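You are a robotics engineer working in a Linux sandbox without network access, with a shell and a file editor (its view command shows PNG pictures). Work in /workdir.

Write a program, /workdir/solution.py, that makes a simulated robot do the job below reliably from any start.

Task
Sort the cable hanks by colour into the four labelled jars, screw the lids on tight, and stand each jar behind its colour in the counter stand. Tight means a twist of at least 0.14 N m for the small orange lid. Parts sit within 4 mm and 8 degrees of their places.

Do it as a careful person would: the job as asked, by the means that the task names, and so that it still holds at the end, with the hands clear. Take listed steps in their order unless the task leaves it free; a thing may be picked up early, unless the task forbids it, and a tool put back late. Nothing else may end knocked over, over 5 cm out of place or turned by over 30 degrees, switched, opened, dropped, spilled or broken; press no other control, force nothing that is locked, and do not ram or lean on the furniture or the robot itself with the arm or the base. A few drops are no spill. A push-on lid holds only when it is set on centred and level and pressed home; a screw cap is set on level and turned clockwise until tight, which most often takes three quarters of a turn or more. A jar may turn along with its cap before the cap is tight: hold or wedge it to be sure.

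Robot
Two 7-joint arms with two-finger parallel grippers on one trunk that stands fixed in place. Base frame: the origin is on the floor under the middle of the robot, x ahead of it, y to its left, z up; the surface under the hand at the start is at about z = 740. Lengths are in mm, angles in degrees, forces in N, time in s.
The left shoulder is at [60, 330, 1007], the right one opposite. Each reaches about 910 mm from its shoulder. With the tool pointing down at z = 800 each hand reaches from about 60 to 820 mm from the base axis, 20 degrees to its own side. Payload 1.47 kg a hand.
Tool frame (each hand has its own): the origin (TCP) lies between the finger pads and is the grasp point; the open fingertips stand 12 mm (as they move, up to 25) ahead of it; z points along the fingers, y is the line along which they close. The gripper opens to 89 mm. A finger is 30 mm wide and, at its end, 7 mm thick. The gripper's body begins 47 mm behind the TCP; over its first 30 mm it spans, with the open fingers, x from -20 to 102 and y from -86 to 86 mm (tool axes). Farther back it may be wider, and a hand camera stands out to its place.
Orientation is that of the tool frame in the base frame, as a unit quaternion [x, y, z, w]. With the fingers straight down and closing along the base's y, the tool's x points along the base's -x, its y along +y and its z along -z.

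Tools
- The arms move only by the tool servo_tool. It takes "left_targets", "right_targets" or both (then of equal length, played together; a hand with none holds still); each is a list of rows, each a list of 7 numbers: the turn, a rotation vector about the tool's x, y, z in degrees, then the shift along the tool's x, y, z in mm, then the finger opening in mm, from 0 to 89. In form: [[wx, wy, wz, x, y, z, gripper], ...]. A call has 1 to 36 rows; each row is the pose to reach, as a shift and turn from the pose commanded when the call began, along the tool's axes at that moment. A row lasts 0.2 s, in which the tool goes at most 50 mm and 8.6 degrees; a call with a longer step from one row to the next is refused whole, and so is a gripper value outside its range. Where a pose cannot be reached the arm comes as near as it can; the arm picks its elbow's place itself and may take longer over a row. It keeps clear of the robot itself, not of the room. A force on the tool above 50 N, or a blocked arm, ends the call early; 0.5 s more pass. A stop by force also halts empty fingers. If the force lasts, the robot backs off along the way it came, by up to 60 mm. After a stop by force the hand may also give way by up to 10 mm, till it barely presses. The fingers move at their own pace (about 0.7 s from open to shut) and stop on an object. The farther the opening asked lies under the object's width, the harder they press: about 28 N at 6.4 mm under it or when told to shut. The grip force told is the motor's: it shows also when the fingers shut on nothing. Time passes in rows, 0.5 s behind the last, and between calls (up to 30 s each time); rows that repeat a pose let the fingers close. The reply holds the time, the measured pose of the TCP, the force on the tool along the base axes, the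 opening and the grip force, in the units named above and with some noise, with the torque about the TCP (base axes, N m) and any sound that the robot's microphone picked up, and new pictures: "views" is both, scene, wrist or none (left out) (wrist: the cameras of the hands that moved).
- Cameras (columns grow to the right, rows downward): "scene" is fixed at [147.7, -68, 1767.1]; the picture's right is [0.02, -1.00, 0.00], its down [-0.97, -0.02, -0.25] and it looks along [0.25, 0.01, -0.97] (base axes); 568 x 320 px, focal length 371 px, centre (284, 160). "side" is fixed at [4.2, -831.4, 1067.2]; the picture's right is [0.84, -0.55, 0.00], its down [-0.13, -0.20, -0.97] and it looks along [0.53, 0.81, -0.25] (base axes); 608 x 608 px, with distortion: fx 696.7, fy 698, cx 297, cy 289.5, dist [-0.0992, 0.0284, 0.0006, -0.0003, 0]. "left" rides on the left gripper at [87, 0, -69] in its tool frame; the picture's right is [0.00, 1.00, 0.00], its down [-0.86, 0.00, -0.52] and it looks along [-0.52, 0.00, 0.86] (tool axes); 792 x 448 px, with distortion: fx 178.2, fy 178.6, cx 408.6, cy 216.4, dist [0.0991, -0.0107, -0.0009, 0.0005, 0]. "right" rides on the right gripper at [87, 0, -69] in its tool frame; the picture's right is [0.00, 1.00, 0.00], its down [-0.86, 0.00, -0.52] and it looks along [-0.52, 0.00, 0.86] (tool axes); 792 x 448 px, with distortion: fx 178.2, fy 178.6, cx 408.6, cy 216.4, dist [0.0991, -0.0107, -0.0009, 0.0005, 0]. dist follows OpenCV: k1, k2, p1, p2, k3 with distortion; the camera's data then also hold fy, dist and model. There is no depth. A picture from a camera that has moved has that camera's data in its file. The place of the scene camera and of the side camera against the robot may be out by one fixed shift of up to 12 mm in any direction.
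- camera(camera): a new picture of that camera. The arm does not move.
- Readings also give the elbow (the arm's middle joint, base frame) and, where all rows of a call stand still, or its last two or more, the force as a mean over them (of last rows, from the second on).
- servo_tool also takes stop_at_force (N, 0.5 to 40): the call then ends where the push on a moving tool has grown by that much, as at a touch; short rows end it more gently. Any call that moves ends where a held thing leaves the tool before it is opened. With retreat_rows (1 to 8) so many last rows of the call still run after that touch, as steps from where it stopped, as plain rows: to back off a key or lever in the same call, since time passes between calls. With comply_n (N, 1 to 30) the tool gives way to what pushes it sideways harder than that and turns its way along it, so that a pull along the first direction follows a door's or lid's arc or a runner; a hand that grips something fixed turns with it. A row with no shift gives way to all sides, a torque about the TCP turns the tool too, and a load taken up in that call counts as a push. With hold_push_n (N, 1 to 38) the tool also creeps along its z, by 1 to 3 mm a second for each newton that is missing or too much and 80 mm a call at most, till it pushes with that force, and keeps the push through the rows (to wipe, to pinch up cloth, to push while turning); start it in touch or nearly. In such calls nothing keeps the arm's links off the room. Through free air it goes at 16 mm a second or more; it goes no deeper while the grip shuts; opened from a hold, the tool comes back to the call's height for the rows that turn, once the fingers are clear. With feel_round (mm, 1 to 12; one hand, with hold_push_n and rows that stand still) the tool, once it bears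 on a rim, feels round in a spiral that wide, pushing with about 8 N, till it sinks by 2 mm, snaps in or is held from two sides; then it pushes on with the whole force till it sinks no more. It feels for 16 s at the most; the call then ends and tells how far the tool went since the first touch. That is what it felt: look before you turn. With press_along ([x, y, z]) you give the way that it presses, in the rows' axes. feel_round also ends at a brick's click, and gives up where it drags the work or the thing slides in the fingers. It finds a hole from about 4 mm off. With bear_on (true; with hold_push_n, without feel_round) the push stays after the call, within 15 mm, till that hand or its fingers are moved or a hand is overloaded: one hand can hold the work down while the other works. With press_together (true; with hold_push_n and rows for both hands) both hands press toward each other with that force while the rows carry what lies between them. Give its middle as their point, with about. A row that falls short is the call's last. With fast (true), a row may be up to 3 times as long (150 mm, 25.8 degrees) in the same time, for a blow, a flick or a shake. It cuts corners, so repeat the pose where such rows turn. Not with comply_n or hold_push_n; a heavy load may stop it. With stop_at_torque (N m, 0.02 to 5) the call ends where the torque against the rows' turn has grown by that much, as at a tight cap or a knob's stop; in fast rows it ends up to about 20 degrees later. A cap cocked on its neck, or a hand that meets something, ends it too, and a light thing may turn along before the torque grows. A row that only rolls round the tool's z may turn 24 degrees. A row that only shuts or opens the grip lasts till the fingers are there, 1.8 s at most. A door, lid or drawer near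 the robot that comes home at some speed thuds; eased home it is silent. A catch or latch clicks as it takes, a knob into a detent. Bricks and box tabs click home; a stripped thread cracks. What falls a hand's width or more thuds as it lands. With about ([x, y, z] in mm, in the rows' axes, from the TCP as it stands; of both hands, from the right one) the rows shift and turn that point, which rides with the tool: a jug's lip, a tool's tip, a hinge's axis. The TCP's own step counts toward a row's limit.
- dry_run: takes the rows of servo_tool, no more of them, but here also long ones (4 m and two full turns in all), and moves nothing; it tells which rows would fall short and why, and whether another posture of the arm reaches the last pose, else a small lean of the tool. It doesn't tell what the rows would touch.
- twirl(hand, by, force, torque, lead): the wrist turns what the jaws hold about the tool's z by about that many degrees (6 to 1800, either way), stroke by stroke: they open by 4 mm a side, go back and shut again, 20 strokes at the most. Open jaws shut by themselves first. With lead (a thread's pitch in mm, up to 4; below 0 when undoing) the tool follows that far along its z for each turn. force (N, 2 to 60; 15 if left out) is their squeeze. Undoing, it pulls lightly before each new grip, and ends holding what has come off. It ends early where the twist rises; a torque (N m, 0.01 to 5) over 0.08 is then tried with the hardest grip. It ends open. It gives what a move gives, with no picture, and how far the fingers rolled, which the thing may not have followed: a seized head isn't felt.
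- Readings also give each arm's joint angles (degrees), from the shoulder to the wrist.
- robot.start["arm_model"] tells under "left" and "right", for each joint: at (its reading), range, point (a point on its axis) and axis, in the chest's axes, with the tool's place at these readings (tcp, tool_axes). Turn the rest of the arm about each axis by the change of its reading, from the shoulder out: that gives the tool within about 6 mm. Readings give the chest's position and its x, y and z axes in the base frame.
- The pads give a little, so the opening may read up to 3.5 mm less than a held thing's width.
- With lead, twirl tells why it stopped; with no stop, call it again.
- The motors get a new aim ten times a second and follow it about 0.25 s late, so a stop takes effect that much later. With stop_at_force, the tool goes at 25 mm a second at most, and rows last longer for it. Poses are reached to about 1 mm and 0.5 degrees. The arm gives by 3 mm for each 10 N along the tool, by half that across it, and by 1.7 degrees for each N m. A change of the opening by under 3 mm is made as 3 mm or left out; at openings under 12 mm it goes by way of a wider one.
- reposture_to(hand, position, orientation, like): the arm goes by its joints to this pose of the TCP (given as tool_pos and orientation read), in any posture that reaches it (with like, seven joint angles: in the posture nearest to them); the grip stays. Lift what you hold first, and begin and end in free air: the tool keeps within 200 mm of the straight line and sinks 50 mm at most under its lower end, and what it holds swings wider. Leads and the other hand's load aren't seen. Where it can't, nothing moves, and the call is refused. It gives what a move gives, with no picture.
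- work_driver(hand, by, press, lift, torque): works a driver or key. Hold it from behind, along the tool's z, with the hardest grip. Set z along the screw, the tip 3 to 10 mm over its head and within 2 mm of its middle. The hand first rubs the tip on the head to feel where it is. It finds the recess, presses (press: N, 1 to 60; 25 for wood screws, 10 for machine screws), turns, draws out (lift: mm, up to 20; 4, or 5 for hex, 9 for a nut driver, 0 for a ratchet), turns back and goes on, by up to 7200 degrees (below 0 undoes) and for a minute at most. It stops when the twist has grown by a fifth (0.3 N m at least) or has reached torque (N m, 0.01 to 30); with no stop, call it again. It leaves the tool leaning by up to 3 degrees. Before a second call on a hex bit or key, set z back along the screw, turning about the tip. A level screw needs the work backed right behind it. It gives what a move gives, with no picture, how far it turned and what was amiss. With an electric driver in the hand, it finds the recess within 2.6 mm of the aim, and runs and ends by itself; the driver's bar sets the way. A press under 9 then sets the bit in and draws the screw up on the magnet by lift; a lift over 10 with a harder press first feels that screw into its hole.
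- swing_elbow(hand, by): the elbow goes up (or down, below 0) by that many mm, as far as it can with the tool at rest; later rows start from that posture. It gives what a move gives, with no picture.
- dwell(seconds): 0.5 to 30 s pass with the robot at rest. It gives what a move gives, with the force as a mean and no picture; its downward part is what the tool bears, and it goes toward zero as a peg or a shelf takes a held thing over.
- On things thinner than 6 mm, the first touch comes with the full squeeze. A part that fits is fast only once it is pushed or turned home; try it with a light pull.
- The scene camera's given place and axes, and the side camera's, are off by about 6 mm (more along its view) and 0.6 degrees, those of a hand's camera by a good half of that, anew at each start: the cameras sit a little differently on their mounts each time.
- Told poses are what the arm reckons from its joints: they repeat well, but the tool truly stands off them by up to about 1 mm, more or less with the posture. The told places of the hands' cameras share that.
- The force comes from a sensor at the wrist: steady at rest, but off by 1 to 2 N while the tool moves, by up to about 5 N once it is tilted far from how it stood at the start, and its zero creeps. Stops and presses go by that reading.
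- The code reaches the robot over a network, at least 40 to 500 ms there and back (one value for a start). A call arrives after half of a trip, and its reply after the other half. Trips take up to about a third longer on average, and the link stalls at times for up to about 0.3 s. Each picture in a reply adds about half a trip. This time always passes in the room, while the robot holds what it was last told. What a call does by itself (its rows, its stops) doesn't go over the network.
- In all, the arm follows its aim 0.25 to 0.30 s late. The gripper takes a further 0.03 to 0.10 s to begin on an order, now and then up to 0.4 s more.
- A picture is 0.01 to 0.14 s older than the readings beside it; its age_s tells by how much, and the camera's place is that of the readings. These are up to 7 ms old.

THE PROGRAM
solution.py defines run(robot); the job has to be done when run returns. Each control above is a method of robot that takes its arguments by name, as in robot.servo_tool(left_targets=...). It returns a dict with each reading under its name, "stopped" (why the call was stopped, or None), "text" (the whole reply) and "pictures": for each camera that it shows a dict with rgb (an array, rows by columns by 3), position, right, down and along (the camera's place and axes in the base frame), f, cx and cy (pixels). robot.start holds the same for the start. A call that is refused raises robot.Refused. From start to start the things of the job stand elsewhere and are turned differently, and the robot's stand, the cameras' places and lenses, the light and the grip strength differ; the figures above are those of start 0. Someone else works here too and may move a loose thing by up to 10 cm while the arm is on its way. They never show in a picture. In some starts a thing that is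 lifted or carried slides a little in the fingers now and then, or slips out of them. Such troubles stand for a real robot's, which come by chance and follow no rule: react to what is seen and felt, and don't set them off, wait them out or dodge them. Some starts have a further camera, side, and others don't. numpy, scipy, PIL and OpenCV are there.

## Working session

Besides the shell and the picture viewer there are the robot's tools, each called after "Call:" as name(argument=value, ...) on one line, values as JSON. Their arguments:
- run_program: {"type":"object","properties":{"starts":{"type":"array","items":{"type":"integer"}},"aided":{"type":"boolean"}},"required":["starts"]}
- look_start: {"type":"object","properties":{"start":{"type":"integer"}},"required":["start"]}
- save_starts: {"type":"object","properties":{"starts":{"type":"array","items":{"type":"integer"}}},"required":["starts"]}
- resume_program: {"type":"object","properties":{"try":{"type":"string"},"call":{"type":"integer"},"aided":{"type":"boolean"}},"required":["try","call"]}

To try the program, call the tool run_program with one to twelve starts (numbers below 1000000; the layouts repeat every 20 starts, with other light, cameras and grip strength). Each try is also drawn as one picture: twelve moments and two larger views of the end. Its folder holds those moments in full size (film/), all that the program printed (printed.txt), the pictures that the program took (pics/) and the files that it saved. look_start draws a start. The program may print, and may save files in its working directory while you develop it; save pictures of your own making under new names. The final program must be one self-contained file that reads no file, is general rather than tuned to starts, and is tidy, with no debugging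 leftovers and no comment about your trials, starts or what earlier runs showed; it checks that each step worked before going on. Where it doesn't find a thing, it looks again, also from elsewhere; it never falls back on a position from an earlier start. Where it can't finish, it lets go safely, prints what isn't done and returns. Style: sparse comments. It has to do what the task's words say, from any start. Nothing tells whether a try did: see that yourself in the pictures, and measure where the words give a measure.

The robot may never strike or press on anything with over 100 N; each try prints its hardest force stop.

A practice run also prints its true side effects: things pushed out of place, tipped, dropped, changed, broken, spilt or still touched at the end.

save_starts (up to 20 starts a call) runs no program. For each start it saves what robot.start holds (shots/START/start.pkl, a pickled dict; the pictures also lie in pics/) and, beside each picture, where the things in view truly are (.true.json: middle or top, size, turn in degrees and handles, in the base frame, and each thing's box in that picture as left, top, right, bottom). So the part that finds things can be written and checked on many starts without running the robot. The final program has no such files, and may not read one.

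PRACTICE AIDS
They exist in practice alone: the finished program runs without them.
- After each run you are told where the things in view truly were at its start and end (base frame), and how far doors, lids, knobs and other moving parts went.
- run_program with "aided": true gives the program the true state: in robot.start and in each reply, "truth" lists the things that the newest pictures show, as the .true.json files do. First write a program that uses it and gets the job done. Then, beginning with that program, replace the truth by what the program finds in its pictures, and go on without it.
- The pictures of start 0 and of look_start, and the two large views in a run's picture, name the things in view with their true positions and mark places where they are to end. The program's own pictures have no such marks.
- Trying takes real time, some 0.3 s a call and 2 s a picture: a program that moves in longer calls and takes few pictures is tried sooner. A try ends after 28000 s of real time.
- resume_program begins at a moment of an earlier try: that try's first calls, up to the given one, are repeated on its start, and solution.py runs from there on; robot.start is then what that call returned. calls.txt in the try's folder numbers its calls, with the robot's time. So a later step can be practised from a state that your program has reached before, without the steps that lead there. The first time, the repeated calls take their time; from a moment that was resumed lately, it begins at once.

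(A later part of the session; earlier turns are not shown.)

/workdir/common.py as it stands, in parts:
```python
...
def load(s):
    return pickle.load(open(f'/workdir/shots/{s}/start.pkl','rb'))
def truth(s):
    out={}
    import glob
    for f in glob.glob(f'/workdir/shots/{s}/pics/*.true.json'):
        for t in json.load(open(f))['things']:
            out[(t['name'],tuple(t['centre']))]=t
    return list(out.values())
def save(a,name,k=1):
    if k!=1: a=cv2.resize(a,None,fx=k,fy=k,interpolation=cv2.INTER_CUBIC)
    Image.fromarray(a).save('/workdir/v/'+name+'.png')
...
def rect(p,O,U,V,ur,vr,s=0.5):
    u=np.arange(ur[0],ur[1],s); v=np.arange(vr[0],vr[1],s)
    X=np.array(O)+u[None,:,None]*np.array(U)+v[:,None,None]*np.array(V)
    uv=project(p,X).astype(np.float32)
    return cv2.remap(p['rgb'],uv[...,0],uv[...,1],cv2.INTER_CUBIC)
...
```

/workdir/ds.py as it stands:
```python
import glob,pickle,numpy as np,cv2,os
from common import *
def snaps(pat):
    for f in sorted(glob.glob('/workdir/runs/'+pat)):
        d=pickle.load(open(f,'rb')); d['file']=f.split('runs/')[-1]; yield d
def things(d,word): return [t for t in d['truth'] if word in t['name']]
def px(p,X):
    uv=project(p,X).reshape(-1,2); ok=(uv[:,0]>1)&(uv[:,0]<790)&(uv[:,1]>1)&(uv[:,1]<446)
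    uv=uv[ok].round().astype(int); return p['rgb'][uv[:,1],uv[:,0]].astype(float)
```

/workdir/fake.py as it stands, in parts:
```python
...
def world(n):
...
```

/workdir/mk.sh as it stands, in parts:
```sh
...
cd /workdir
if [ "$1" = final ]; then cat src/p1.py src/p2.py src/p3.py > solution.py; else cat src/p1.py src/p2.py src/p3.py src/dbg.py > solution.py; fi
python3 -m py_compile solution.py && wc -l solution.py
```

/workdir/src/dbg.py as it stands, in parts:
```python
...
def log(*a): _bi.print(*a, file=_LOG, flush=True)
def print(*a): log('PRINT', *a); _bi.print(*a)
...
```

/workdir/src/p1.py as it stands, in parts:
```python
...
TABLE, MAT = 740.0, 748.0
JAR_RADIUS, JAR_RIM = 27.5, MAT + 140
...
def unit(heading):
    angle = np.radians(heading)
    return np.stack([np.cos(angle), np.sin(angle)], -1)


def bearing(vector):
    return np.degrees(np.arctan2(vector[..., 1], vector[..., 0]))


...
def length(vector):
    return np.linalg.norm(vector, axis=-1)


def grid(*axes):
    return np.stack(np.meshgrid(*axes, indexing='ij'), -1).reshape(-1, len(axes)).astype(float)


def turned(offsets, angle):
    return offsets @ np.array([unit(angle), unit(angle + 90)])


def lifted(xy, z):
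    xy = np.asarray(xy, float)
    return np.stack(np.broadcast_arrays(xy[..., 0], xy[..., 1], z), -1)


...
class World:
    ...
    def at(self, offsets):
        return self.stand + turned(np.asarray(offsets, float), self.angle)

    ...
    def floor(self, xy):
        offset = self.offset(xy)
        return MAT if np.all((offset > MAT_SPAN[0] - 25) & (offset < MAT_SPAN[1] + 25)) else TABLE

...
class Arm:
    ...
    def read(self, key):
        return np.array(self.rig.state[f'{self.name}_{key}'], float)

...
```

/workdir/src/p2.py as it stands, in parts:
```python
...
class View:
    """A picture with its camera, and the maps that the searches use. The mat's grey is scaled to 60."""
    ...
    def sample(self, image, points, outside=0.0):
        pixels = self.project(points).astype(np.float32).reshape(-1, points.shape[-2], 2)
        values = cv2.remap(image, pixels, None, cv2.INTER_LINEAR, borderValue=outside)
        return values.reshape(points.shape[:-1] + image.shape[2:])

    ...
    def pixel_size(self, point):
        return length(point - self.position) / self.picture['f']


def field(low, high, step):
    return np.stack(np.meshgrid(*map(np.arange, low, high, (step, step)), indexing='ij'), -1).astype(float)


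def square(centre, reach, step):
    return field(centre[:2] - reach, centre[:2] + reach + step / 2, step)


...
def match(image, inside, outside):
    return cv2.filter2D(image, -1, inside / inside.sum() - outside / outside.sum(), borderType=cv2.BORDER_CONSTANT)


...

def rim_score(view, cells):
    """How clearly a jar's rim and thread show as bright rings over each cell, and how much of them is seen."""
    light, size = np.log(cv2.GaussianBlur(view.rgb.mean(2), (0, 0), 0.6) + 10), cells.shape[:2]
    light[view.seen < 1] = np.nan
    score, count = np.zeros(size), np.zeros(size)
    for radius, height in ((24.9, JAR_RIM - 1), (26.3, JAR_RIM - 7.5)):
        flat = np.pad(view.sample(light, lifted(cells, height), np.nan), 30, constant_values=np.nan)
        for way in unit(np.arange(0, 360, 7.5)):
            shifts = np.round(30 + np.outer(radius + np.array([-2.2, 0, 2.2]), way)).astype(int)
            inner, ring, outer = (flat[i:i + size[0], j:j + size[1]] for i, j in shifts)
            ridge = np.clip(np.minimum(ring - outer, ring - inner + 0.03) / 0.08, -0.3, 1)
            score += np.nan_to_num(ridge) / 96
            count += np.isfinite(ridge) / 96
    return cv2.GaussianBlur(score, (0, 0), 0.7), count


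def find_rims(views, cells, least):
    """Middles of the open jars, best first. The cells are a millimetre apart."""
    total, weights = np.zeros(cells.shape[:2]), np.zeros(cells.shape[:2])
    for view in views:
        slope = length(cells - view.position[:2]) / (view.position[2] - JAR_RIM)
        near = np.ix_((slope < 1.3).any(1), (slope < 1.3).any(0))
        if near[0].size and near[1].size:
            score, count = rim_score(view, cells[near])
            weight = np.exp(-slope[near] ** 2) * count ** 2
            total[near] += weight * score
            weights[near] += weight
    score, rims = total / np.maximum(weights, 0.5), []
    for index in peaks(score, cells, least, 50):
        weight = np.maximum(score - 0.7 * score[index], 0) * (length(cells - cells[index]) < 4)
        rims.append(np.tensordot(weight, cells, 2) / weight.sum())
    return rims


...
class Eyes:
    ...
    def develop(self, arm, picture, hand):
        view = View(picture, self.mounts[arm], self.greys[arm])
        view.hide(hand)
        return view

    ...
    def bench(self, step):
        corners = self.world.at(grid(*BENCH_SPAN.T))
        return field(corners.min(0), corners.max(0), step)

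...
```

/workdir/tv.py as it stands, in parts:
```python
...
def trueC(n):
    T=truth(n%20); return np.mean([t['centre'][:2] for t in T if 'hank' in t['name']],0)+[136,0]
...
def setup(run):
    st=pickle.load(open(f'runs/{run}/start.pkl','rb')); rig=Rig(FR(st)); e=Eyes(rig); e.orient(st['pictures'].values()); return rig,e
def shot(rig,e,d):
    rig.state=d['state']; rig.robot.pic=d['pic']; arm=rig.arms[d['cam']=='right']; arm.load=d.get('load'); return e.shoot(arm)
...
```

```bash
cd /workdir; cat > k3.py <<'EOF'
from tv import *
import glob
def feats(view,c,yaw):
    local=field((-54,-13),(55,14),1.5); pts=lifted(np.array(c[:2])+turned(local,yaw),765.)
    if view.sample(view.seen,pts).min()<.9: return None
    raw=view.sample(view.picture['rgb'].astype(np.float32),pts); rgb=view.sample(view.rgb,pts)
    m=(rgb.max(-1)>95)&(np.abs(local[...,0])>12)&(raw.max(-1)<247)
    if m.sum()<30: return None
    L=np.log(rgb[m]+1); ch=np.c_[L[:,0]-L[:,1],L[:,2]-L[:,1]]
    return np.median(ch,0),m.sum(),np.median(raw[rgb.max(-1)>95].max(-1))
for run in sorted(glob.glob('runs/01[12]_start*')):
    run=run[5:]; r=int(run.split('start')[1]); rig,e=setup(run); T=truth(r%20)
    S=[d for d in snaps(f'{run}/0[0-3]*survey*.pkl')][:8]
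    for cam in ('left','right'):
        arm=rig.arms[cam=='right']; rig.world.stand=trueC(r); rig.world.angle=0
        sh=[shot(rig,e,d) for d in S if d['cam']==cam]
        if not sh: continue
        V=[e.develop(*s) for s in sh]
        mat=lifted(rig.world.at(grid(np.arange(-240,-50,8),np.arange(-260,261,8))),MAT)
        g=np.median(np.vstack([v.sample(v.rgb,mat)[v.sample(v.seen,mat)>.9] for v in V]),0); e.greys[arm]=g
        V=[e.develop(*s) for s in sh]; out={}
        for t in T:
            if 'hank' in t['name'] and (t['centre'][1]>rig.world.stand[1])==(cam=='left'):
                for v in V:
                    if v.pixel_size(np.array(t['centre']))<2.6:
                        f=feats(v,t['centre'],t['yaw'])
                        if f: out.setdefault(t['name'][0],[]).append('%d,%d(%d)'%(100*f[0][0],100*f[0][1],f[2]))
        print(run,cam,g,' | '.join(k+' '+' '.join(v) for k,v in out.items()))
EOF
python3 k3.py
```

```text
011_start200 left [71.5 69.2 69.9] w 0,-5(167) | p 23,2(137) | g -24,-11(140) | b -6,13(141)
011_start200 right [59.8 60.  61. ] w 0,-2(167) | p 19,5(173) | g -23,-8(154) | b -5,14(174)
011_start201 left [62.2 59.4 58.5] w 0,-3(145) | p 19,3(128) | g -27,-10(122) | b -7,14(132)
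011_start201 right [63.4 62.5 61. ] w 0,-2(162) | p 18,6(184) | g -23,-6(164) | b -5,16(179)
011_start207 left [61.6 58.4 57.7] w 0,-4(140) | p 21,3(125) | g -27,-11(119) | b -7,14(126)
011_start207 right [67.8 64.9 62.3] w 0,0(175) | p 17,7(176) | g -24,-6(153) | b -6,16(170)
011_start212 left [71.2 68.2 67.9] w 0,-4(163) | p 20,3(138) | g -27,-11(133) | b -7,13(138)
011_start212 right [66.1 68.7 70.3] w 0,-2(193) | p 18,5(192) | b -4,14(193)
012_start220 left [70.4 68.6 67.1] w -1,-3(157) -1,-3(162) | p 19,4(145) 17,4(163) | g -25,-10(139) -26,-9(137) | b -7,13(139) -7,14(153)
012_start220 right [73.3 71.2 69.3] w -1,-1(202) -1,-1(191) | p 14,4(187) 13,4(199) | g -22,-8(162) -22,-8(175) | b -5,11(185) -6,12(186)
012_start223 left [73.  68.1 67.3] w -1,-4(155) -1,-3(174) | p 21,4(145) 20,4(179) | g -27,-10(133) -27,-10(138) | b -7,14(133) -7,15(160)
012_start223 right [59.4 56.2 55.6] w -1,-2(180) -1,-2(176) | p 18,4(158) 17,4(167) | g -25,-9(126) -25,-9(145) | b -6,14(158) -6,14(161)
012_start226 left [57.1 50.1 46.9] w -1,-4(134) -1,-4(141) | p 21,4(120) 19,4(137) | g -30,-11(99) -29,-11(102) -29,-11(98) | b -8,14(102) -8,15(113)
012_start226 right [58.3 56.3 56.2] w 0,-3(166) 0,-3(167) | p 19,4(162) 19,4(146) | g -25,-10(135) -25,-10(116) | b -6,14(157) -6,13(148)
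012_start229 left [57.9 50.9 49. ] w -2,-4(129) -2,-4(144) -2,-4(132) -2,-4(126) | p 19,4(135) 20,4(127) 20,4(118) 19,4(134) | g -30,-11(98) -30,-11(109) -30,-11(103) -30,-11(99) | b -8,15(113) -8,14(111) -8,14(106) -8,15(112)
```

```bash
cd /workdir; sed -i 's/\]\[:8\]/][:12]/; s/runs\/01\[12\]_start\*/runs\/012_start229/' k3.py; python3 k3.py; ls shots; cat > k4.py <<'EOF'
from tv import *
import glob
for n in sorted(map(int,os.listdir('shots'))):
    st=load(n); out=[]
    C=trueC(n)
    for cam in ('left','right'):
        v=View(st['pictures'][cam]); mat=lifted(C+grid(np.arange(-240,-50,8),np.arange(-260,261,8)),MAT)
        x=v.sample(v.rgb,mat,np.nan); out.append(np.nanmedian(x,0))
    print(n,*out)
EOF
python3 k4.py
```

```text
012_start229 left [57.9 50.9 49. ] w -2,-4(129) -2,-4(144) -2,-4(132) -2,-4(126) | p 19,4(135) 20,4(127) 20,4(118) 19,4(134) | g -30,-11(98) -30,-11(109) -30,-11(103) -30,-11(99) | b -8,15(113) -8,14(111) -8,14(106) -8,15(112)
012_start229 right [100.7  95.4  94.1] w -3,0(250) -3,0(247) | p 12,4(241) 12,4(241) | g -22,-8(213) -23,-7(225) | b -6,10(246) -5,9(238) -5,11(222) -6,10(231)
0
1
10
11
12
13
14
15
16
17
18
19
2
3
4
5
6
7
8
9
0 [51.8 53.  52.2] [56.1 52.2 50.4]
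1 [64.8 44.2 44. ] [60.2 56.7 57.5]
2 [51.8 52.  52.8] [51.8 51.1 51.7]
3 [59.8 59.4 58.4] [56.1 55.5 56. ]
4 [56.  56.5 55.6] [65.2 62.1 59.6]
5 [57.8 53.2 55.7] [58.3 57.7 61.3]
6 [63.5 60.1 56.9] [54.  50.7 45.5]
7 [50.8 50.9 51.1] [64.4 62.9 59.5]
8 [62.  62.9 64.8] [55.9 55.5 56.6]
9 [64.3 62.6 63.5] [55.9 53.8 52.8]
10 [54.2 54.  54.2] [55.1 52.  50.6]
11 [75.6 71.  66. ] [64.6 57.2 49.4]
12 [46.4 46.6 48.5] [55.9 52.1 50.8]
13 [52.4 49.8 50.3] [46. 46. 48.]
14 [59.9 59.  59.7] [50.4  8.4  8.5]
15 [57.7 49.6 45. ] [62.  55.4 51.1]
16 [53.2 53.1 55.3] [63.8 61.6 61.3]
17 [58.7 58.9 60.4] [55.5 54.5 54.3]
18 [46.3 42.6 41.8] [51.6 49.4 49.3]
19 [62.5 63.5 64.7] [64.2 64.9 65.7]
```

Call:
save_starts(starts=[1000,1001,1002,1003,1004,1005,1006,1007,1008,1009,1010,1011,1012,1013,1014,1015,1016,1017,1018,1019])

```text
shots/1000: start.pkl, pics/000_scene.true.json, pics/000_right.true.json, pics/000_left.true.json, pics/000_side.true.json
shots/1001: start.pkl, pics/000_scene.true.json, pics/000_right.true.json, pics/000_left.true.json, pics/000_side.true.json
shots/1002: start.pkl, pics/000_scene.true.json, pics/000_right.true.json, pics/000_left.true.json, pics/000_side.true.json
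shots/1003: start.pkl, pics/000_scene.true.json, pics/000_right.true.json, pics/000_left.true.json, pics/000_side.true.json
shots/1004: start.pkl, pics/000_scene.true.json, pics/000_right.true.json, pics/000_left.true.json, pics/000_side.true.json
shots/1005: start.pkl, pics/000_scene.true.json, pics/000_right.true.json, pics/000_left.true.json, pics/000_side.true.json
shots/1006: start.pkl, pics/000_scene.true.json, pics/000_right.true.json, pics/000_left.true.json, pics/000_side.true.json
shots/1007: start.pkl, pics/000_scene.true.json, pics/000_right.true.json, pics/000_left.true.json, pics/000_side.true.json
shots/1008: start.pkl, pics/000_scene.true.json, pics/000_right.true.json, pics/000_left.true.json, pics/000_side.true.json
shots/1009: start.pkl, pics/000_scene.true.json, pics/000_right.true.json, pics/000_left.true.json, pics/000_side.true.json
shots/1010: start.pkl, pics/000_scene.true.json, pics/000_right.true.json, pics/000_left.true.json, pics/000_side.true.json
shots/1011: start.pkl, pics/000_scene.true.json, pics/000_right.true.json, pics/000_left.true.json, pics/000_side.true.json
shots/1012: start.pkl, pics/000_scene.true.json, pics/000_right.true.json, pics/000_left.true.json, pics/000_side.true.json
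shots/1013: start.pkl, pics/000_scene.true.json, pics/000_right.true.json, pics/000_left.true.json, pics/000_side.true.json
shots/1014: start.pkl, pics/000_scene.true.json, pics/000_right.true.json, pics/000_left.true.json, pics/000_side.true.json
shots/1015: start.pkl, pics/000_scene.true.json, pics/000_right.true.json, pics/000_left.true.json, pics/000_side.true.json
shots/1016: start.pkl, pics/000_scene.true.json, pics/000_right.true.json, pics/000_left.true.json, pics/000_side.true.json
shots/1017: start.pkl, pics/000_scene.true.json, pics/000_right.true.json, pics/000_left.true.json, pics/000_side.true.json
shots/1018: start.pkl, pics/000_scene.true.json, pics/000_right.true.json, pics/000_left.true.json, pics/000_side.true.json
shots/1019: start.pkl, pics/000_scene.true.json, pics/000_right.true.json, pics/000_left.true.json, pics/000_side.true.json
```

```bash
cd /workdir; python3 k4.py | tail -20; python3 - <<'EOF'
from tv import *
S=[d for d in snaps('012_start229/0[23]*survey*right.pkl')]
ims=[]
for d in S[:4]:
    C=trueC(229); ims.append(rect(d['pic'],[C[0],C[1]-320,765],[1,0,0],[0,-1,0],(-270,0),(-75,75),.4))
save(np.vstack([np.hstack(ims[:2]),np.hstack(ims[2:4])]),'a')
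EOF
```

```text
1000 [61.8 59.3 56. ] [67.  64.8 62.3]
1001 [70.9 68.4 67.8] [68.4 63.5 62.1]
1002 [76.4 70.6 66.6] [74.1 66.8 62.5]
1003 [56.6 56.2 60. ] [52.  50.5 54.5]
1004 [62.6 61.  60.9] [58.2 57.8 57.6]
1005 [64.  60.2 57.5] [66.9 63.7 59.1]
1006 [57.3 63.2 67.3] [59.7 56.  54.4]
1007 [59.4 55.5 54.9] [55.1 50.7 48.8]
1008 [63.2 62.2 64.7] [56.  54.4 54.9]
1009 [63.2 60.7 57.1] [57.6 56.6 54. ]
1010 [51.  51.7 50.2] [81.4 78.8 74.1]
1011 [54.9 54.  53.5] [64.1 61.8 61.5]
1012 [48.8 47.9 49.9] [67.9 62.5 61.8]
1013 [69.8 63.6 60.5] [67.3 60.4 54.8]
1014 [67.9 61.9 59.8] [54.5  0.   0. ]
1015 [55.7 53.3 53.9] [56.6 57.6 58.6]
1016 [52.6 52.1 52.9] [47.7 47.4 46.2]
1017 [48.9 51.  54.5] [56.8 55.8 56.2]
1018 [57.3 55.  54. ] [76.  75.5 76. ]
1019 [47.  48.  52.7] [51.3 52.1 56.5]
```

View /workdir/v/a.png

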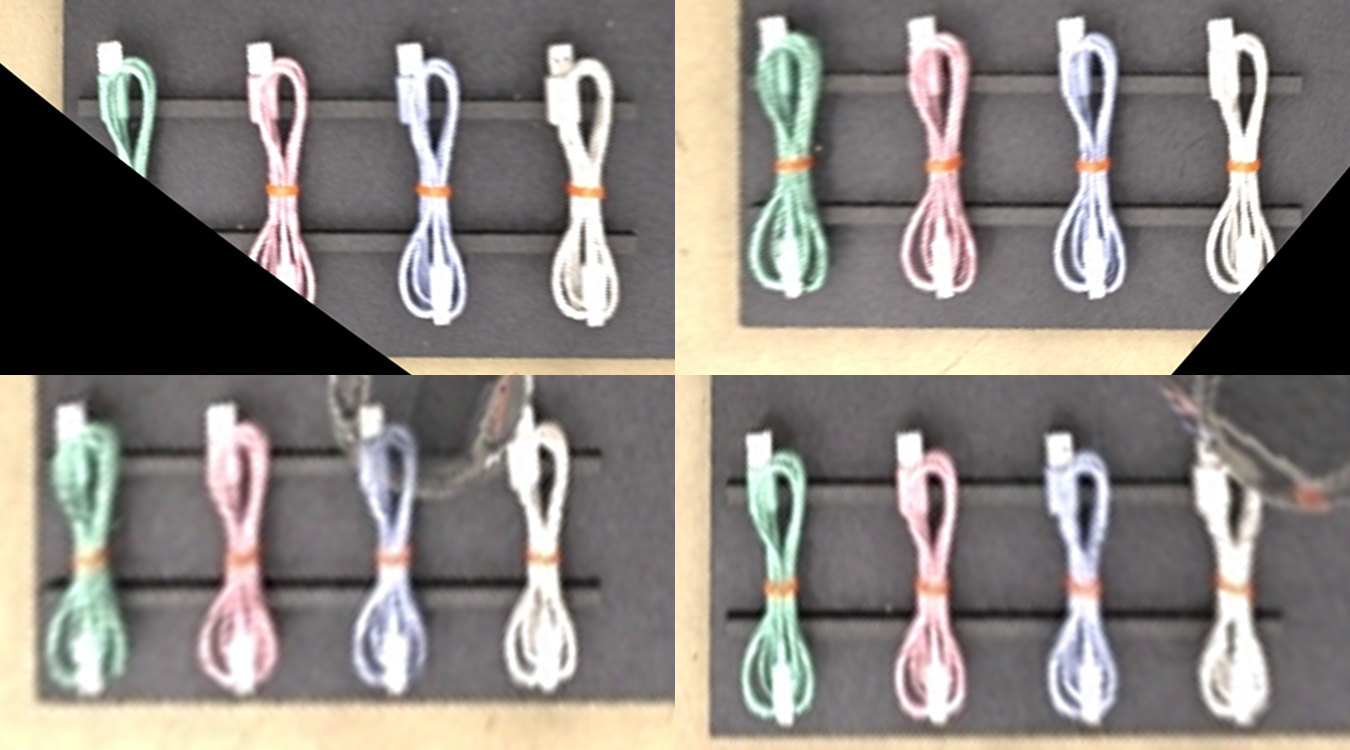

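```bash
cd /workdir; cat >> tv.py <<'EOF'
def surveys(run):
    """groups of survey pictures, split at STOCK lines"""
    import re,glob
    G=[];cur=[]
    for l in open(f'runs/{run}/log.txt'):
        m=re.match(r'(\d+) t\S+ PIC (\S+) (\w)',l)
        if m and 'survey' in m[2]: cur.append(glob.glob(f'runs/{run}/{int(m[1]):03d}_*.pkl')[0])
        elif l.startswith('PRINT'): cur=[]
        elif 'STOCK' in l: G.append(cur); cur=[]
    return G
def ld(f): return pickle.load(open(f,'rb'))
def prep(rig,e,files):
    S=[ld(f) for f in files]
    for d in S: arm=rig.arms[d['cam']=='right']; e.mounts[arm]=d['mount']; e.greys[arm]=d['grey']
    return S,[shot(rig,e,d) for d in S]
def alltruth(S):
    out={}
    for d in S:
        for t in d['truth'] or []: out[(t['name'],tuple(np.round(np.array(t['centre'])/3)))]=t
    return list(out.values())
EOF
cat > k5.py <<'EOF'
from tv import *
ims=[]
for run,k,name in (('012_start223',5,'pink'),('012_start226',5,'blue')):
    rig,e=setup(run); G=surveys(run); print([len(g) for g in G])
    rig.world.stand=trueC(int(run[-3:])); rig.world.angle=0
    for k in range(5,min(len(G),9)):
        S,sh=prep(rig,e,G[k]); V=[e.develop(*s) for s in sh]; T=alltruth(S)
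        xy=np.array([t['centre'][:2] for t in T if name in t['name'] and 'jar' in t['name']][0]); cells=square(xy,50,1)
        out=[]
        for v in V:
            sl=length(xy-v.position[:2])/(v.position[2]-JAR_RIM)
            if sl<1.3:
                s,c=rim_score(v,cells); out.append('%.2f:%.2f/%.2f'%(sl,s[47:54,47:54].max(),c[50,50]))
                if k==(5 if name=='pink' else 6): ims.append(rect(v.picture,[*xy,887],[1,0,0],[0,-1,0],(-50,50),(-50,50),.33))
        print(run,k,xy,*out,len(find_rims(V,cells,.14)))
while len(ims)%4: ims.append(ims[0]*0)
save(np.vstack([np.hstack(ims[i:i+4]) for i in range(0,len(ims),4)]),'a')
EOF
python3 k5.py
```

```text
[8, 8, 16, 16, 16, 8, 8, 16, 16, 8, 16, 16, 16, 16, 16]
012_start223 5 [423. 230.] 0.67:0.12/0.68 0.63:0.11/1.00 0.25:0.16/1.00 0.37:0.23/1.00 1.28:0.00/0.00 0
012_start223 6 [423. 230.] 0.37:0.21/1.00 0.25:0.12/1.00 0.62:0.11/1.00 0.68:0.11/0.71 1.28:0.00/0.00 0
012_start223 7 [423. 230.] 0.37:0.25/1.00 0.25:0.14/1.00 0.63:0.11/1.00 0.69:0.11/0.71 1.15:0.00/0.00 0.80:0.17/1.00 0.29:0.21/0.56 0.89:0.03/1.00 1.28:0.00/0.00 0
012_start223 8 [423. 230.] 0.37:0.23/1.00 0.25:0.15/1.00 0.63:0.12/1.00 0.68:0.10/0.69 0.28:0.31/1.00 0.48:0.37/1.00 0.93:0.06/0.00 0.85:0.06/0.79 1.28:0.00/0.00 1
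[8, 8, 16, 8, 8, 16, 16, 16, 16, 16]
012_start226 5 [476. 149.] 0.61:0.25/1.00 0.61:0.10/1.00 0.34:0.15/1.00 0.34:0.30/1.00 0.87:0.11/1.00 0.56:0.04/0.05 1.20:0.13/1.00 0.94:0.00/0.00 1.20:0.30/1.00 0
012_start226 6 [476. 149.] 0.60:0.25/1.00 0.60:0.12/1.00 0.34:0.16/1.00 0.33:0.29/1.00 0.61:0.00/0.00 0.93:0.14/1.00 1.25:0.14/1.00 1.20:0.28/1.00 0.94:0.00/0.00 1
012_start226 7 [476. 149.] 0.33:0.27/1.00 0.34:0.14/1.00 0.61:0.13/1.00 0.61:0.23/1.00 0.54:0.20/1.00 0.19:0.52/1.00 0.79:0.16/1.00 0.94:0.01/0.27 0.94:0.00/0.00 1.21:0.29/1.00 1.18:0.09/1.00 0.59:0.00/0.00 0.90:0.25/1.00 1
012_start226 8 [476. 149.] 0.35:0.29/1.00 0.33:0.16/1.00 0.61:0.11/1.00 0.61:0.25/1.00 0.80:0.00/0.00 0.97:0.04/0.68 1.20:0.29/1.00 0.94:0.00/0.00 1
```

View /workdir/v/a.png

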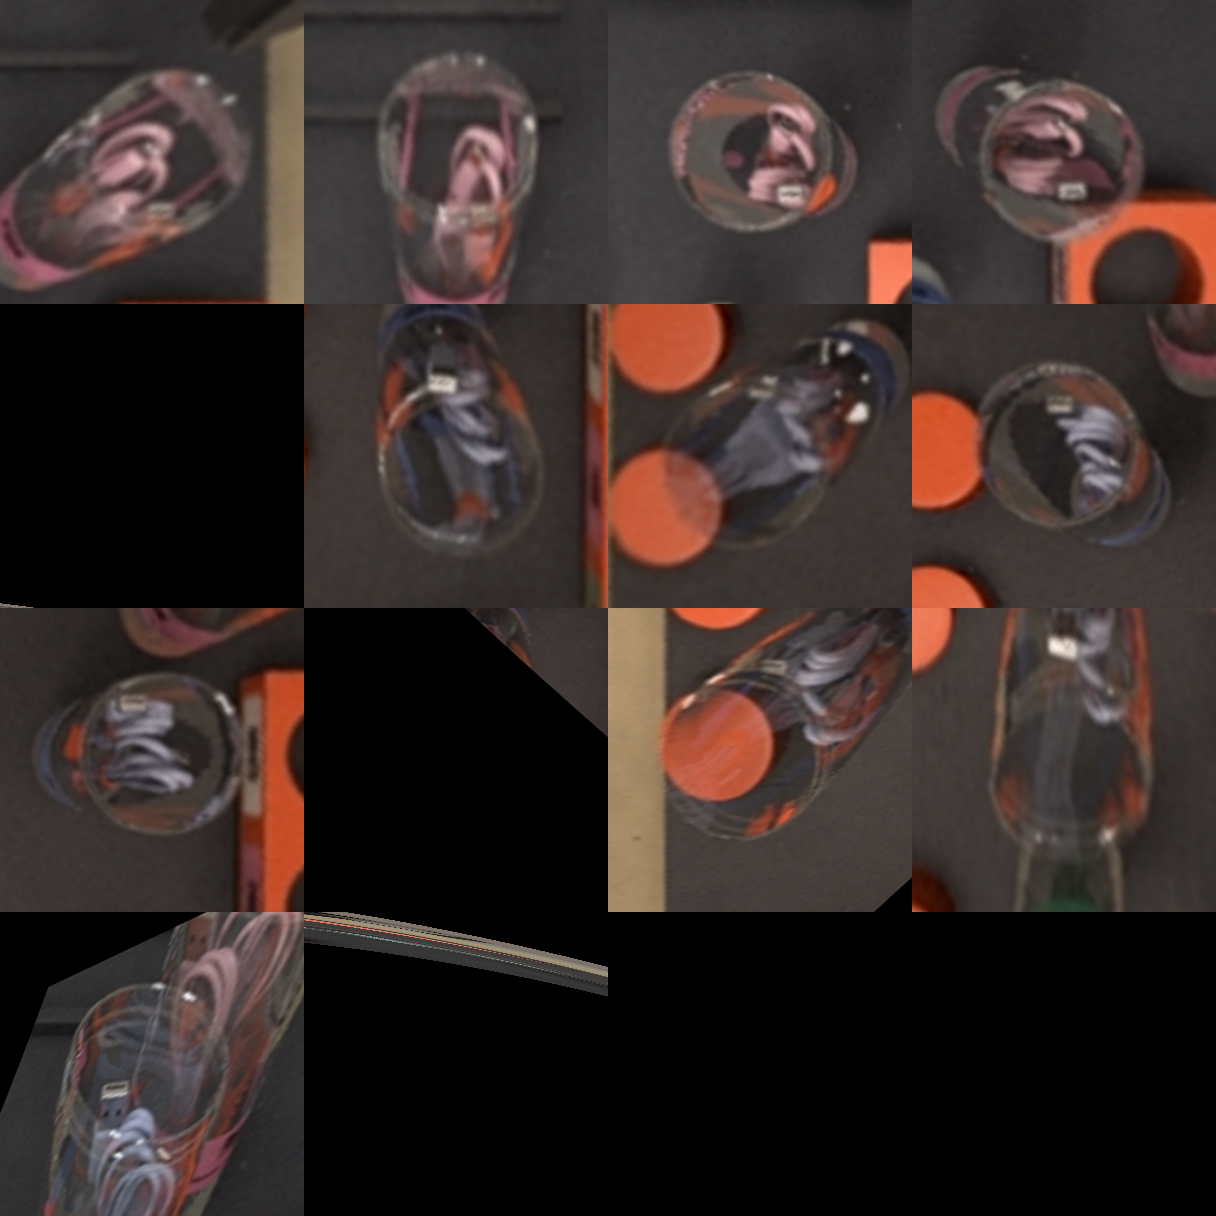

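```bash
cd /workdir; cat > k6.py <<'EOF'
from tv import *
from scipy.ndimage import gaussian_filter
old=rim_score
def mk(g0=0.03,sig=0.9,rings=((26,887),),band=2.0,col=False,mix=0.):
    r=length(square(np.zeros(2),36,1)); ang=np.radians(bearing(square(np.zeros(2),36,1)))
    def f(view,cells):
        light=np.log(view.rgb+10) if col else np.log(view.rgb.mean(2)+10)
        light=light.copy(); light[view.seen<1]=np.nan
        score=0;count=0
        for R,z in rings:
            flat=view.sample(light,lifted(cells,z),(np.nan,)*3).reshape(*cells.shape[:2],-1)
            flat=cv2.GaussianBlur(flat,(5,5),sig).reshape(flat.shape)
            gx,gy=np.gradient(flat,axis=(0,1))
            n=(gx**2+gy**2).mean(2)+g0**2
            a,b=np.nan_to_num((gx**2-gy**2).mean(2)/n),np.nan_to_num((2*gx*gy).mean(2)/n)
            k=np.exp(-((r-R)/band)**2); k/=k.sum()*len(rings)
            F=lambda im,kk: cv2.filter2D(im.astype(np.float32),-1,kk,borderType=cv2.BORDER_CONSTANT)
            score=score+F(a,k*np.cos(2*ang))+F(b,k*np.sin(2*ang)); count=count+F(np.isfinite(n),k)
        if mix: score=(1-mix)*score+mix*old(view,cells)[0]
        return score,np.clip(count,0,1)
    return f
def fused(views,cells,fn,sl=1.0):
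    total, weights = np.zeros(cells.shape[:2]), np.zeros(cells.shape[:2])
    for view in views:
        slope = length(cells - view.position[:2]) / (view.position[2] - JAR_RIM)
        near = np.ix_((slope < 1.3).any(1), (slope < 1.3).any(0))
        if near[0].size>5 and near[1].size>5:
            score, count = fn(view, cells[near]); weight = np.exp(-(slope[near]/sl) ** 2) * count ** 2
            total[near] += weight * score; weights[near] += weight
    return total / np.maximum(weights, 0.5)
D=[]
for run,ks in (('012_start220',(0,5,6,7,9)),('012_start223',(0,5,6,7,9,12)),('012_start226',(0,3,4,5)),('012_start229',(0,4,8,14,20,27))):
    rig,e=setup(run); G=surveys(run); rig.world.stand=trueC(int(run[-3:])); rig.world.angle=0
    for k in ks:
        if k<len(G):
            S,sh=prep(rig,e,G[k]); S,sh=S[:],sh[:]
            if len(S)==16: S,sh=S[:4]+S[8:12],sh[:4]+sh[8:12]
            V=[e.develop(*s) for s in sh]; T=alltruth(S)
            J=[np.array(t['centre'][:2]) for t in T if 'jar' in t['name']]; L=[np.array(t['centre'][:2]) for t in T if 'lid' in t['name'] and t['centre'][2]>850]
            D.append((run,k,V,e.bench(1),[j for j in J if all(length(j-l)>20 for l in L)],J))
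def ev(name,fn,sl=1.0):
    t0=time.time(); tr=[];fa=[];er=[]
    for run,k,V,cells,O,J in D:
        s=fused(V,cells,fn,sl); m=np.ones(s.shape,bool)
        for j in J: m&=length(cells-j)>50
        t=[]
        for j in O:
            w=np.where(length(cells-j)<50,s,-1); i=np.unravel_index(w.argmax(),w.shape); t.append(w[i]); er.append(length(cells[i]-j))
        tr.append(min(t)); fa.append(s[m].max())
    tr,fa=np.array(tr),np.array(fa)
    print(f'{name:28s} true min {tr.min():.2f} med {np.median(tr):.2f} false max {fa.max():.2f} med {np.median(fa):.2f} min ratio {(tr/fa).min():.2f} err max {max(er):.1f} mean {np.mean(er):.2f} {(time.time()-t0)/len(D):.2f}s',flush=True)
if __name__=='__main__':
    ev('old',old)
    ev('t .03',mk()); ev('t .015',mk(g0=.015)); ev('t .015 col',mk(g0=.015,col=True)); ev('t .015 b1.2',mk(g0=.015,band=1.2)); ev('t .015 b3',mk(g0=.015,band=3))
    ev('t .015 2r',mk(g0=.015,rings=((25,887),(26.5,880)))); ev('t .008',mk(g0=.008)); ev('mix',mk(g0=.015,mix=.5)); ev('t .015 sl.6',mk(g0=.015),.6)
EOF
python3 k6.py
```

```text
old                          true min 0.01 med 0.15 false max 0.07 med 0.06 min ratio 0.11 err max 46.6 mean 2.14 1.31s
t .03                        true min 0.25 med 0.41 false max 0.33 med 0.31 min ratio 0.80 err max 7.2 mean 1.57 0.60s
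t .015                       true min 0.28 med 0.47 false max 0.38 med 0.34 min ratio 0.78 err max 8.1 mean 1.63 0.59s
t .015 col                   true min 0.29 med 0.51 false max 0.41 med 0.36 min ratio 0.72 err max 8.0 mean 1.60 0.73s
t .015 b1.2                  true min 0.30 med 0.50 false max 0.40 med 0.36 min ratio 0.80 err max 8.0 mean 1.72 0.55s
t .015 b3                    true min 0.26 med 0.42 false max 0.36 med 0.32 min ratio 0.77 err max 6.7 mean 1.58 0.54s
t .015 2r                    true min 0.29 med 0.44 false max 0.38 med 0.32 min ratio 0.91 err max 7.1 mean 1.77 0.87s
t .008                       true min 0.29 med 0.50 false max 0.41 med 0.36 min ratio 0.75 err max 8.1 mean 1.64 0.53s
mix                          true min 0.17 med 0.33 false max 0.16 med 0.12 min ratio 1.38 err max 8.0 mean 1.41 1.45s
t .015 sl.6                  true min 0.33 med 0.51 false max 0.43 med 0.40 min ratio 0.79 err max 8.1 mean 1.78 0.55s
```

```bash
cd /workdir; cat > k7.py <<'EOF'
from k6 import *
def mk2(g0=0.015,sig=0.9,rings=((26,887),),band=2.0,ns=8,keep=5,cap=1.):
    sq=square(np.zeros(2),34,1); r=length(sq); deg=bearing(sq); ang=np.radians(deg)
    def f(view,cells):
        light=np.log(view.rgb.mean(2)+10); light[view.seen<1]=np.nan
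        sec=0;count=0
        F=lambda im,kk: cv2.filter2D(im.astype(np.float32),-1,kk,borderType=cv2.BORDER_CONSTANT)
        for R,z in rings:
            flat=cv2.GaussianBlur(view.sample(light,lifted(cells,z),np.nan),(5,5),sig)
            gx,gy=np.gradient(flat); n=gx**2+gy**2+g0**2
            a,b=np.nan_to_num((gx**2-gy**2)/n),np.nan_to_num(2*gx*gy/n)
            k=np.exp(-((r-R)/band)**2); k/=k.sum()*len(rings)
            M=[k*ns*(np.floor((deg%360)/360*ns)==i) for i in range(ns)]
            sec=sec+np.array([F(a,m*np.cos(2*ang))+F(b,m*np.sin(2*ang)) for m in M]); count=count+F(np.isfinite(n),k)
        return np.minimum(np.sort(sec,0)[:keep],cap).mean(0),np.clip(count,0,1)
    return f
if __name__=='__main__':
  for run,k,V,cells,O,J in D:
    s=fused(V,cells,old); s2=fused(V,cells,mk2()); m=np.ones(s.shape,bool)
    for j in J: m&=length(cells-j)>50
    i=np.unravel_index(np.where(m,s2,-1).argmax(),s.shape)
    print(run,k,[(j.tolist(),round(s[length(cells-j)<4].max(),2),round(s2[length(cells-j)<4].max(),2)) for j in O],'false',round(s2[i],2),cells[i]-trueC(int(run[-3:])))
  ev('k5',mk2()); ev('k3',mk2(keep=3)); ev('k8 cap.4',mk2(keep=8,cap=.4)); ev('k5 2r',mk2(rings=((25,887),(26.5,880))))
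EOF
python3 k7.py | sed 's/np.float64//g'
```

```text
012_start220 0 [([473.0, -260.0], (0.04), (0.18)), ([473.0, 130.0], (0.0), (0.26)), ([418.0, -165.0], (0.08), (0.14)), ([418.0, 35.0], (0.03), (0.32))] false 0.27 [ -13. -100.]
012_start220 5 [([473.0, -260.0], (0.35), (0.49)), ([473.0, 130.0], (0.21), (0.41)), ([418.0, -165.0], (0.3), (0.49)), ([418.0, 35.0], (0.28), (0.49))] false 0.24 [ -15. -104.]
012_start220 6 [([473.0, -260.0], (0.31), (0.39)), ([473.0, 130.0], (0.2), (0.41)), ([416.0, -162.0], (0.26), (0.39)), ([418.0, 35.0], (0.25), (0.47))] false 0.22 [-15. -97.]
012_start220 7 [([473.0, -260.0], (0.3), (0.4)), ([473.0, 130.0], (0.2), (0.42)), ([418.0, 35.0], (0.22), (0.45))] false 0.22 [-14. -96.]
012_start220 9 [([474.0, 129.0], (0.19), (0.41)), ([418.0, 35.0], (0.23), (0.48))] false 0.2 [ -14. -101.]
012_start223 0 [([423.0, -160.0], (0.05), (0.35)), ([423.0, 230.0], (-0.01), (0.36)), ([368.0, -65.0], (0.02), (0.38)), ([375.0, 127.0], (0.0), (0.35))] false 0.18 [-15.  97.]
012_start223 5 [([423.0, -160.0], (0.24), (0.37)), ([423.0, 230.0], (0.12), (0.41)), ([368.0, -65.0], (0.2), (0.4)), ([375.0, 127.0], (0.26), (0.34))] false 0.19 [ -9. 149.]
012_start223 6 [([423.0, -160.0], (0.24), (0.36)), ([423.0, 230.0], (0.11), (0.42)), ([368.0, -65.0], (0.19), (0.39)), ([375.0, 127.0], (0.25), (0.34))] false 0.2 [ -9. 152.]
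012_start223 7 [([423.0, -160.0], (0.24), (0.35)), ([423.0, 230.0], (0.12), (0.41)), ([368.0, -65.0], (0.2), (0.39)), ([375.0, 127.0], (0.26), (0.35))] false 0.19 [ -9. 149.]
012_start223 9 [([394.0, -189.0], (0.34), (0.53)), ([423.0, 230.0], (0.12), (0.42)), ([368.0, -65.0], (0.2), (0.41)), ([375.0, 127.0], (0.24), (0.35))] false 0.2 [ -9. 152.]
012_start223 12 [([394.0, -189.0], (0.27), (0.52)), ([423.0, 230.0], (0.13), (0.42)), ([375.0, 127.0], (0.21), (0.37))] false 0.19 [ -9. 152.]
012_start226 0 [([537.0, -175.0], (0.09), (0.35)), ([523.0, 230.0], (0.02), (0.37)), ([468.0, -65.0], (0.04), (0.3)), ([471.0, 148.0], (0.01), (0.32))] false 0.2 [-17.  96.]
012_start226 3 [([536.0, -178.0], (0.26), (0.42)), ([523.0, 230.0], (0.22), (0.44)), ([470.0, -66.0], (0.24), (0.36)), ([475.0, 149.0], (0.17), (0.34))] false 0.24 [-10. 152.]
012_start226 4 [([523.0, 230.0], (0.18), (0.44)), ([471.0, -66.0], (0.21), (0.46)), ([476.0, 149.0], (0.17), (0.35))] false 0.23 [-11. 150.]
012_start226 5 [([523.0, 230.0], (0.17), (0.43)), ([471.0, -66.0], (0.2), (0.44)), ([476.0, 149.0], (0.16), (0.36))] false 0.24 [-11. 150.]
012_start229 0 [([573.0, -310.0], (-0.0), (0.15)), ([560.0, 85.0], (0.04), (0.31)), ([518.0, -215.0], (-0.04), (0.2)), ([518.0, -15.0], (-0.02), (0.35))] false 0.19 [ -18. -150.]
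012_start229 4 [([573.0, -310.0], (0.27), (0.36)), ([560.0, 85.0], (0.15), (0.44)), ([518.0, -215.0], (0.24), (0.46)), ([518.0, -15.0], (0.21), (0.5))] false 0.23 [ -17. -108.]
012_start229 8 [([573.0, -310.0], (0.29), (0.37)), ([560.0, 85.0], (0.14), (0.44)), ([518.0, -215.0], (0.22), (0.37)), ([518.0, -15.0], (0.22), (0.49))] false 0.25 [ -17. -109.]
012_start229 14 [([573.0, -309.0], (0.26), (0.4)), ([560.0, 85.0], (0.18), (0.47)), ([518.0, -215.0], (0.24), (0.37)), ([518.0, -15.0], (0.24), (0.46))] false 0.25 [ -17. -108.]
012_start229 20 [([573.0, -309.0], (0.26), (0.41)), ([560.0, 85.0], (0.17), (0.46)), ([518.0, -215.0], (0.24), (0.4)), ([518.0, -15.0], (0.25), (0.46))] false 0.24 [ -17. -108.]
012_start229 27 [([573.0, -309.0], (0.25), (0.39)), ([560.0, 85.0], (0.16), (0.44))] false 0.26 [ -10. -106.]
k5                           true min 0.18 med 0.36 false max 0.27 med 0.22 min ratio 0.69 err max 6.7 mean 1.63 1.74s
k3                           true min 0.10 med 0.28 false max 0.22 med 0.18 min ratio 0.59 err max 6.4 mean 1.64 1.74s
k8 cap.4                     true min 0.23 med 0.33 false max 0.29 med 0.25 min ratio 0.80 err max 5.0 mean 1.70 1.83s
k5 2r                        true min 0.18 med 0.34 false max 0.26 med 0.22 min ratio 0.88 err max 9.0 mean 1.67 3.12s
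```

```bash
cd /workdir; python3 - <<'EOF'
s=open('src/p2.py').read()
a=s.index('def rim_score'); b=s.index('def find_rims')
new='''def rim_score(view, cells):
    """How clearly a jar's rim and thread show as rings over each cell, and how much of them is seen."""
    light, size = np.log(cv2.GaussianBlur(view.rgb.mean(2), (0, 0), 0.6) + 10), cells.shape[:2]
    light[view.seen < 1] = np.nan
    score, count, local = np.zeros(size), np.zeros(size), square(np.zeros(2), 32, 1)
    for radius, height in ((24.9, JAR_RIM - 1), (26.3, JAR_RIM - 7.5)):
        flat = view.sample(light, lifted(cells, height), np.nan)
        slopes = np.dstack(np.gradient(cv2.GaussianBlur(flat, (5, 5), 0.7)))
        edges = np.nan_to_num(unit(2 * bearing(slopes)) / (1 + 0.015 ** 2 / (length(slopes)[..., None] ** 2 + 1e-9)))
        band = np.exp(-((length(local) - radius) / 2) ** 2)
        for edge, across in zip(cv2.split(edges), cv2.split(unit(2 * bearing(local)))):
            score += cv2.filter2D(edge, -1, across * band / band.sum(), borderType=cv2.BORDER_CONSTANT) / 4
        flat = np.pad(flat, 30, constant_values=np.nan)
        for way in unit(np.arange(0, 360, 7.5)):
            shifts = np.round(30 + np.outer(radius + np.array([-2.2, 0, 2.2]), way)).astype(int)
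            inner, ring, outer = (flat[i:i + size[0], j:j + size[1]] for i, j in shifts)
            ridge = np.clip(np.minimum(ring - outer, ring - inner + 0.03) / 0.08, -0.3, 1)
            score += np.nan_to_num(ridge) / 192
            count += np.isfinite(ridge) / 96
    return cv2.GaussianBlur(score, (0, 0), 0.7), count


'''
open('src/p2_oldrim.py','w').write(s[a:b].replace('def rim_score','def rim_old'))
s=s[:a]+new+s[b:]
s=s.replace("if near[0].size and near[1].size:","if min(near[0].size, near[1].size) > 5:")
open('src/p2.py','w').write(s)
EOF
cat > k8.py <<'EOF'
from k6 import *
exec(open('src/p2_oldrim.py').read())
D[:]=[d for d in D if d[1]>0]
ev('new',rim_score)
import re,collections
new=rim_score
R=collections.defaultdict(list)
for r in (220,223,226,229):
    run=f'012_start{r}'; rig,e=setup(run)
    for f in sorted(glob.glob(f'runs/{run}/*see_jar*.pkl')):
        S,sh=prep(rig,e,[f]); v=e.develop(*sh[0]); T=S[0]['truth']
        J=sorted([np.array(t['centre'][:2]) for t in T if 'jar' in t['name']],key=lambda j:length(j-v.position[:2]))
        if not J or any('lid' in t['name'] and t['centre'][2]>870 and length(J[0]-t['centre'][:2])<10 for t in T): continue
        cells=square(J[0]+(.3,-.4),50,1); o=[]
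        for fn in (rim_old,new):
            globals()['rim_score']=fn; import tv; tv.rim_score=fn
            s=fused([v],cells,fn); x=find_rims([v],cells,.02)[0]; o+=[s.max(),*(x-J[0])]
        R[r,S[0]['tag'],S[0]['cam']].append(o)
for k,o in R.items():
    o=np.array(o); print(k,len(o),'old min %.2f err %.1f %.1f | new min %.2f err %.1f %.1f'%(o[:,0].min(),length(o[:,1:3]).mean(),length(o[:,1:3]).max(),o[:,3].min(),length(o[:,4:]).mean(),length(o[:,4:]).max()))
EOF
python3 k8.py
```

```text
new                          true min 0.28 med 0.30 false max 0.15 med 0.12 min ratio 2.02 err max 1.4 mean 0.61 1.59sTraceback (most recent call last):
  File "/workdir/k8.py", line 17, in <module>
    s=fused([v],cells,fn); x=find_rims([v],cells,.02)[0]; o+=[s.max(),*(x-J[0])]
                             ~~~~~~~~~~~~~~~~~~~~~~~~^^^
IndexError: list index out of range
```

```bash
cd /workdir; python3 - <<'EOF'
s=open('k8.py').read()
s=s.replace("from k6 import *","import k6\nfrom k6 import *").replace("ev('new',rim_score)\n","")
s=s.replace("        cells=square(J[0]","        if length(J[0]-v.position[:2])>90: print('far',f); continue\n        cells=square(J[0]")
s=s.replace("x=find_rims([v],cells,.02)[0];","x=(find_rims([v],cells,.02)+[np.zeros(2)])[0];")
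s=s.replace("        R[r,","        if o[3]<.25 or length(np.array(o[4:]))>2.2: print(f,np.round(o,2).tolist())\n        R[r,")
open('k8.py','w').write(s)
EOF
python3 k8.py
```

```text
runs/012_start223/505_hold_jar-see_jar_left.pkl [0.59, 2.59, -0.81, 0.66, 2.49, -0.76]
runs/012_start229/415_put_hank-see_jar_left.pkl [0.0, -518.0, 215.0, 0.0, -518.0, 215.0]
(220, 'put_hank-see_jar', 'right') 5 old min 0.30 err 0.7 1.1 | new min 0.43 err 0.5 0.6
(220, 'put_hank-see_jar', 'left') 4 old min 0.40 err 1.0 1.3 | new min 0.56 err 1.0 1.2
(220, 'fetch_jar-see_jar', 'right') 1 old min 0.66 err 0.9 0.9 | new min 0.69 err 0.9 0.9
(220, 'hold_jar-see_jar', 'left') 2 old min 0.59 err 1.0 1.1 | new min 0.66 err 1.0 1.2
(220, 'seat_lid-see_jar', 'right') 2 old min 0.55 err 1.0 1.3 | new min 0.64 err 1.0 1.3
(223, 'put_hank-see_jar', 'right') 4 old min 0.28 err 0.4 0.7 | new min 0.50 err 0.5 0.8
(223, 'put_hank-see_jar', 'left') 4 old min 0.42 err 1.0 1.8 | new min 0.55 err 1.0 1.7
(223, 'fetch_jar-see_jar', 'right') 2 old min 0.61 err 0.2 0.2 | new min 0.65 err 0.3 0.3
(223, 'hold_jar-see_jar', 'left') 3 old min 0.58 err 2.1 2.7 | new min 0.66 err 2.1 2.6
(223, 'seat_lid-see_jar', 'right') 2 old min 0.61 err 0.9 0.9 | new min 0.69 err 0.7 0.8
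(226, 'put_hank-see_jar', 'right') 4 old min 0.30 err 0.3 0.4 | new min 0.51 err 0.4 0.6
(226, 'put_hank-see_jar', 'left') 4 old min 0.39 err 1.0 1.4 | new min 0.54 err 1.0 1.4
(226, 'hold_jar-see_jar', 'left') 1 old min 0.49 err 0.7 0.7 | new min 0.56 err 0.6 0.6
(226, 'seat_lid-see_jar', 'right') 1 old min 0.33 err 0.7 0.7 | new min 0.53 err 0.6 0.6
(226, 'hold_jar-see_jar', 'right') 1 old min 0.58 err 0.2 0.2 | new min 0.65 err 0.2 0.2
(226, 'seat_lid-see_jar', 'left') 1 old min 0.63 err 0.6 0.6 | new min 0.65 err 0.5 0.5
(229, 'hold_jar-see_jar', 'left') 2 old min 0.50 err 0.5 0.9 | new min 0.59 err 0.5 0.9
(229, 'seat_lid-see_jar', 'right') 2 old min 0.54 err 1.0 1.2 | new min 0.64 err 1.0 1.2
(229, 'put_hank-see_jar', 'right') 4 old min 0.53 err 0.6 0.8 | new min 0.58 err 0.5 0.7
(229, 'put_hank-see_jar', 'left') 7 old min 0.00 err 80.8 560.8 | new min 0.00 err 80.7 560.8
(229, 'hold_jar-see_jar', 'right') 2 old min 0.34 err 0.5 0.6 | new min 0.52 err 0.5 0.6
```

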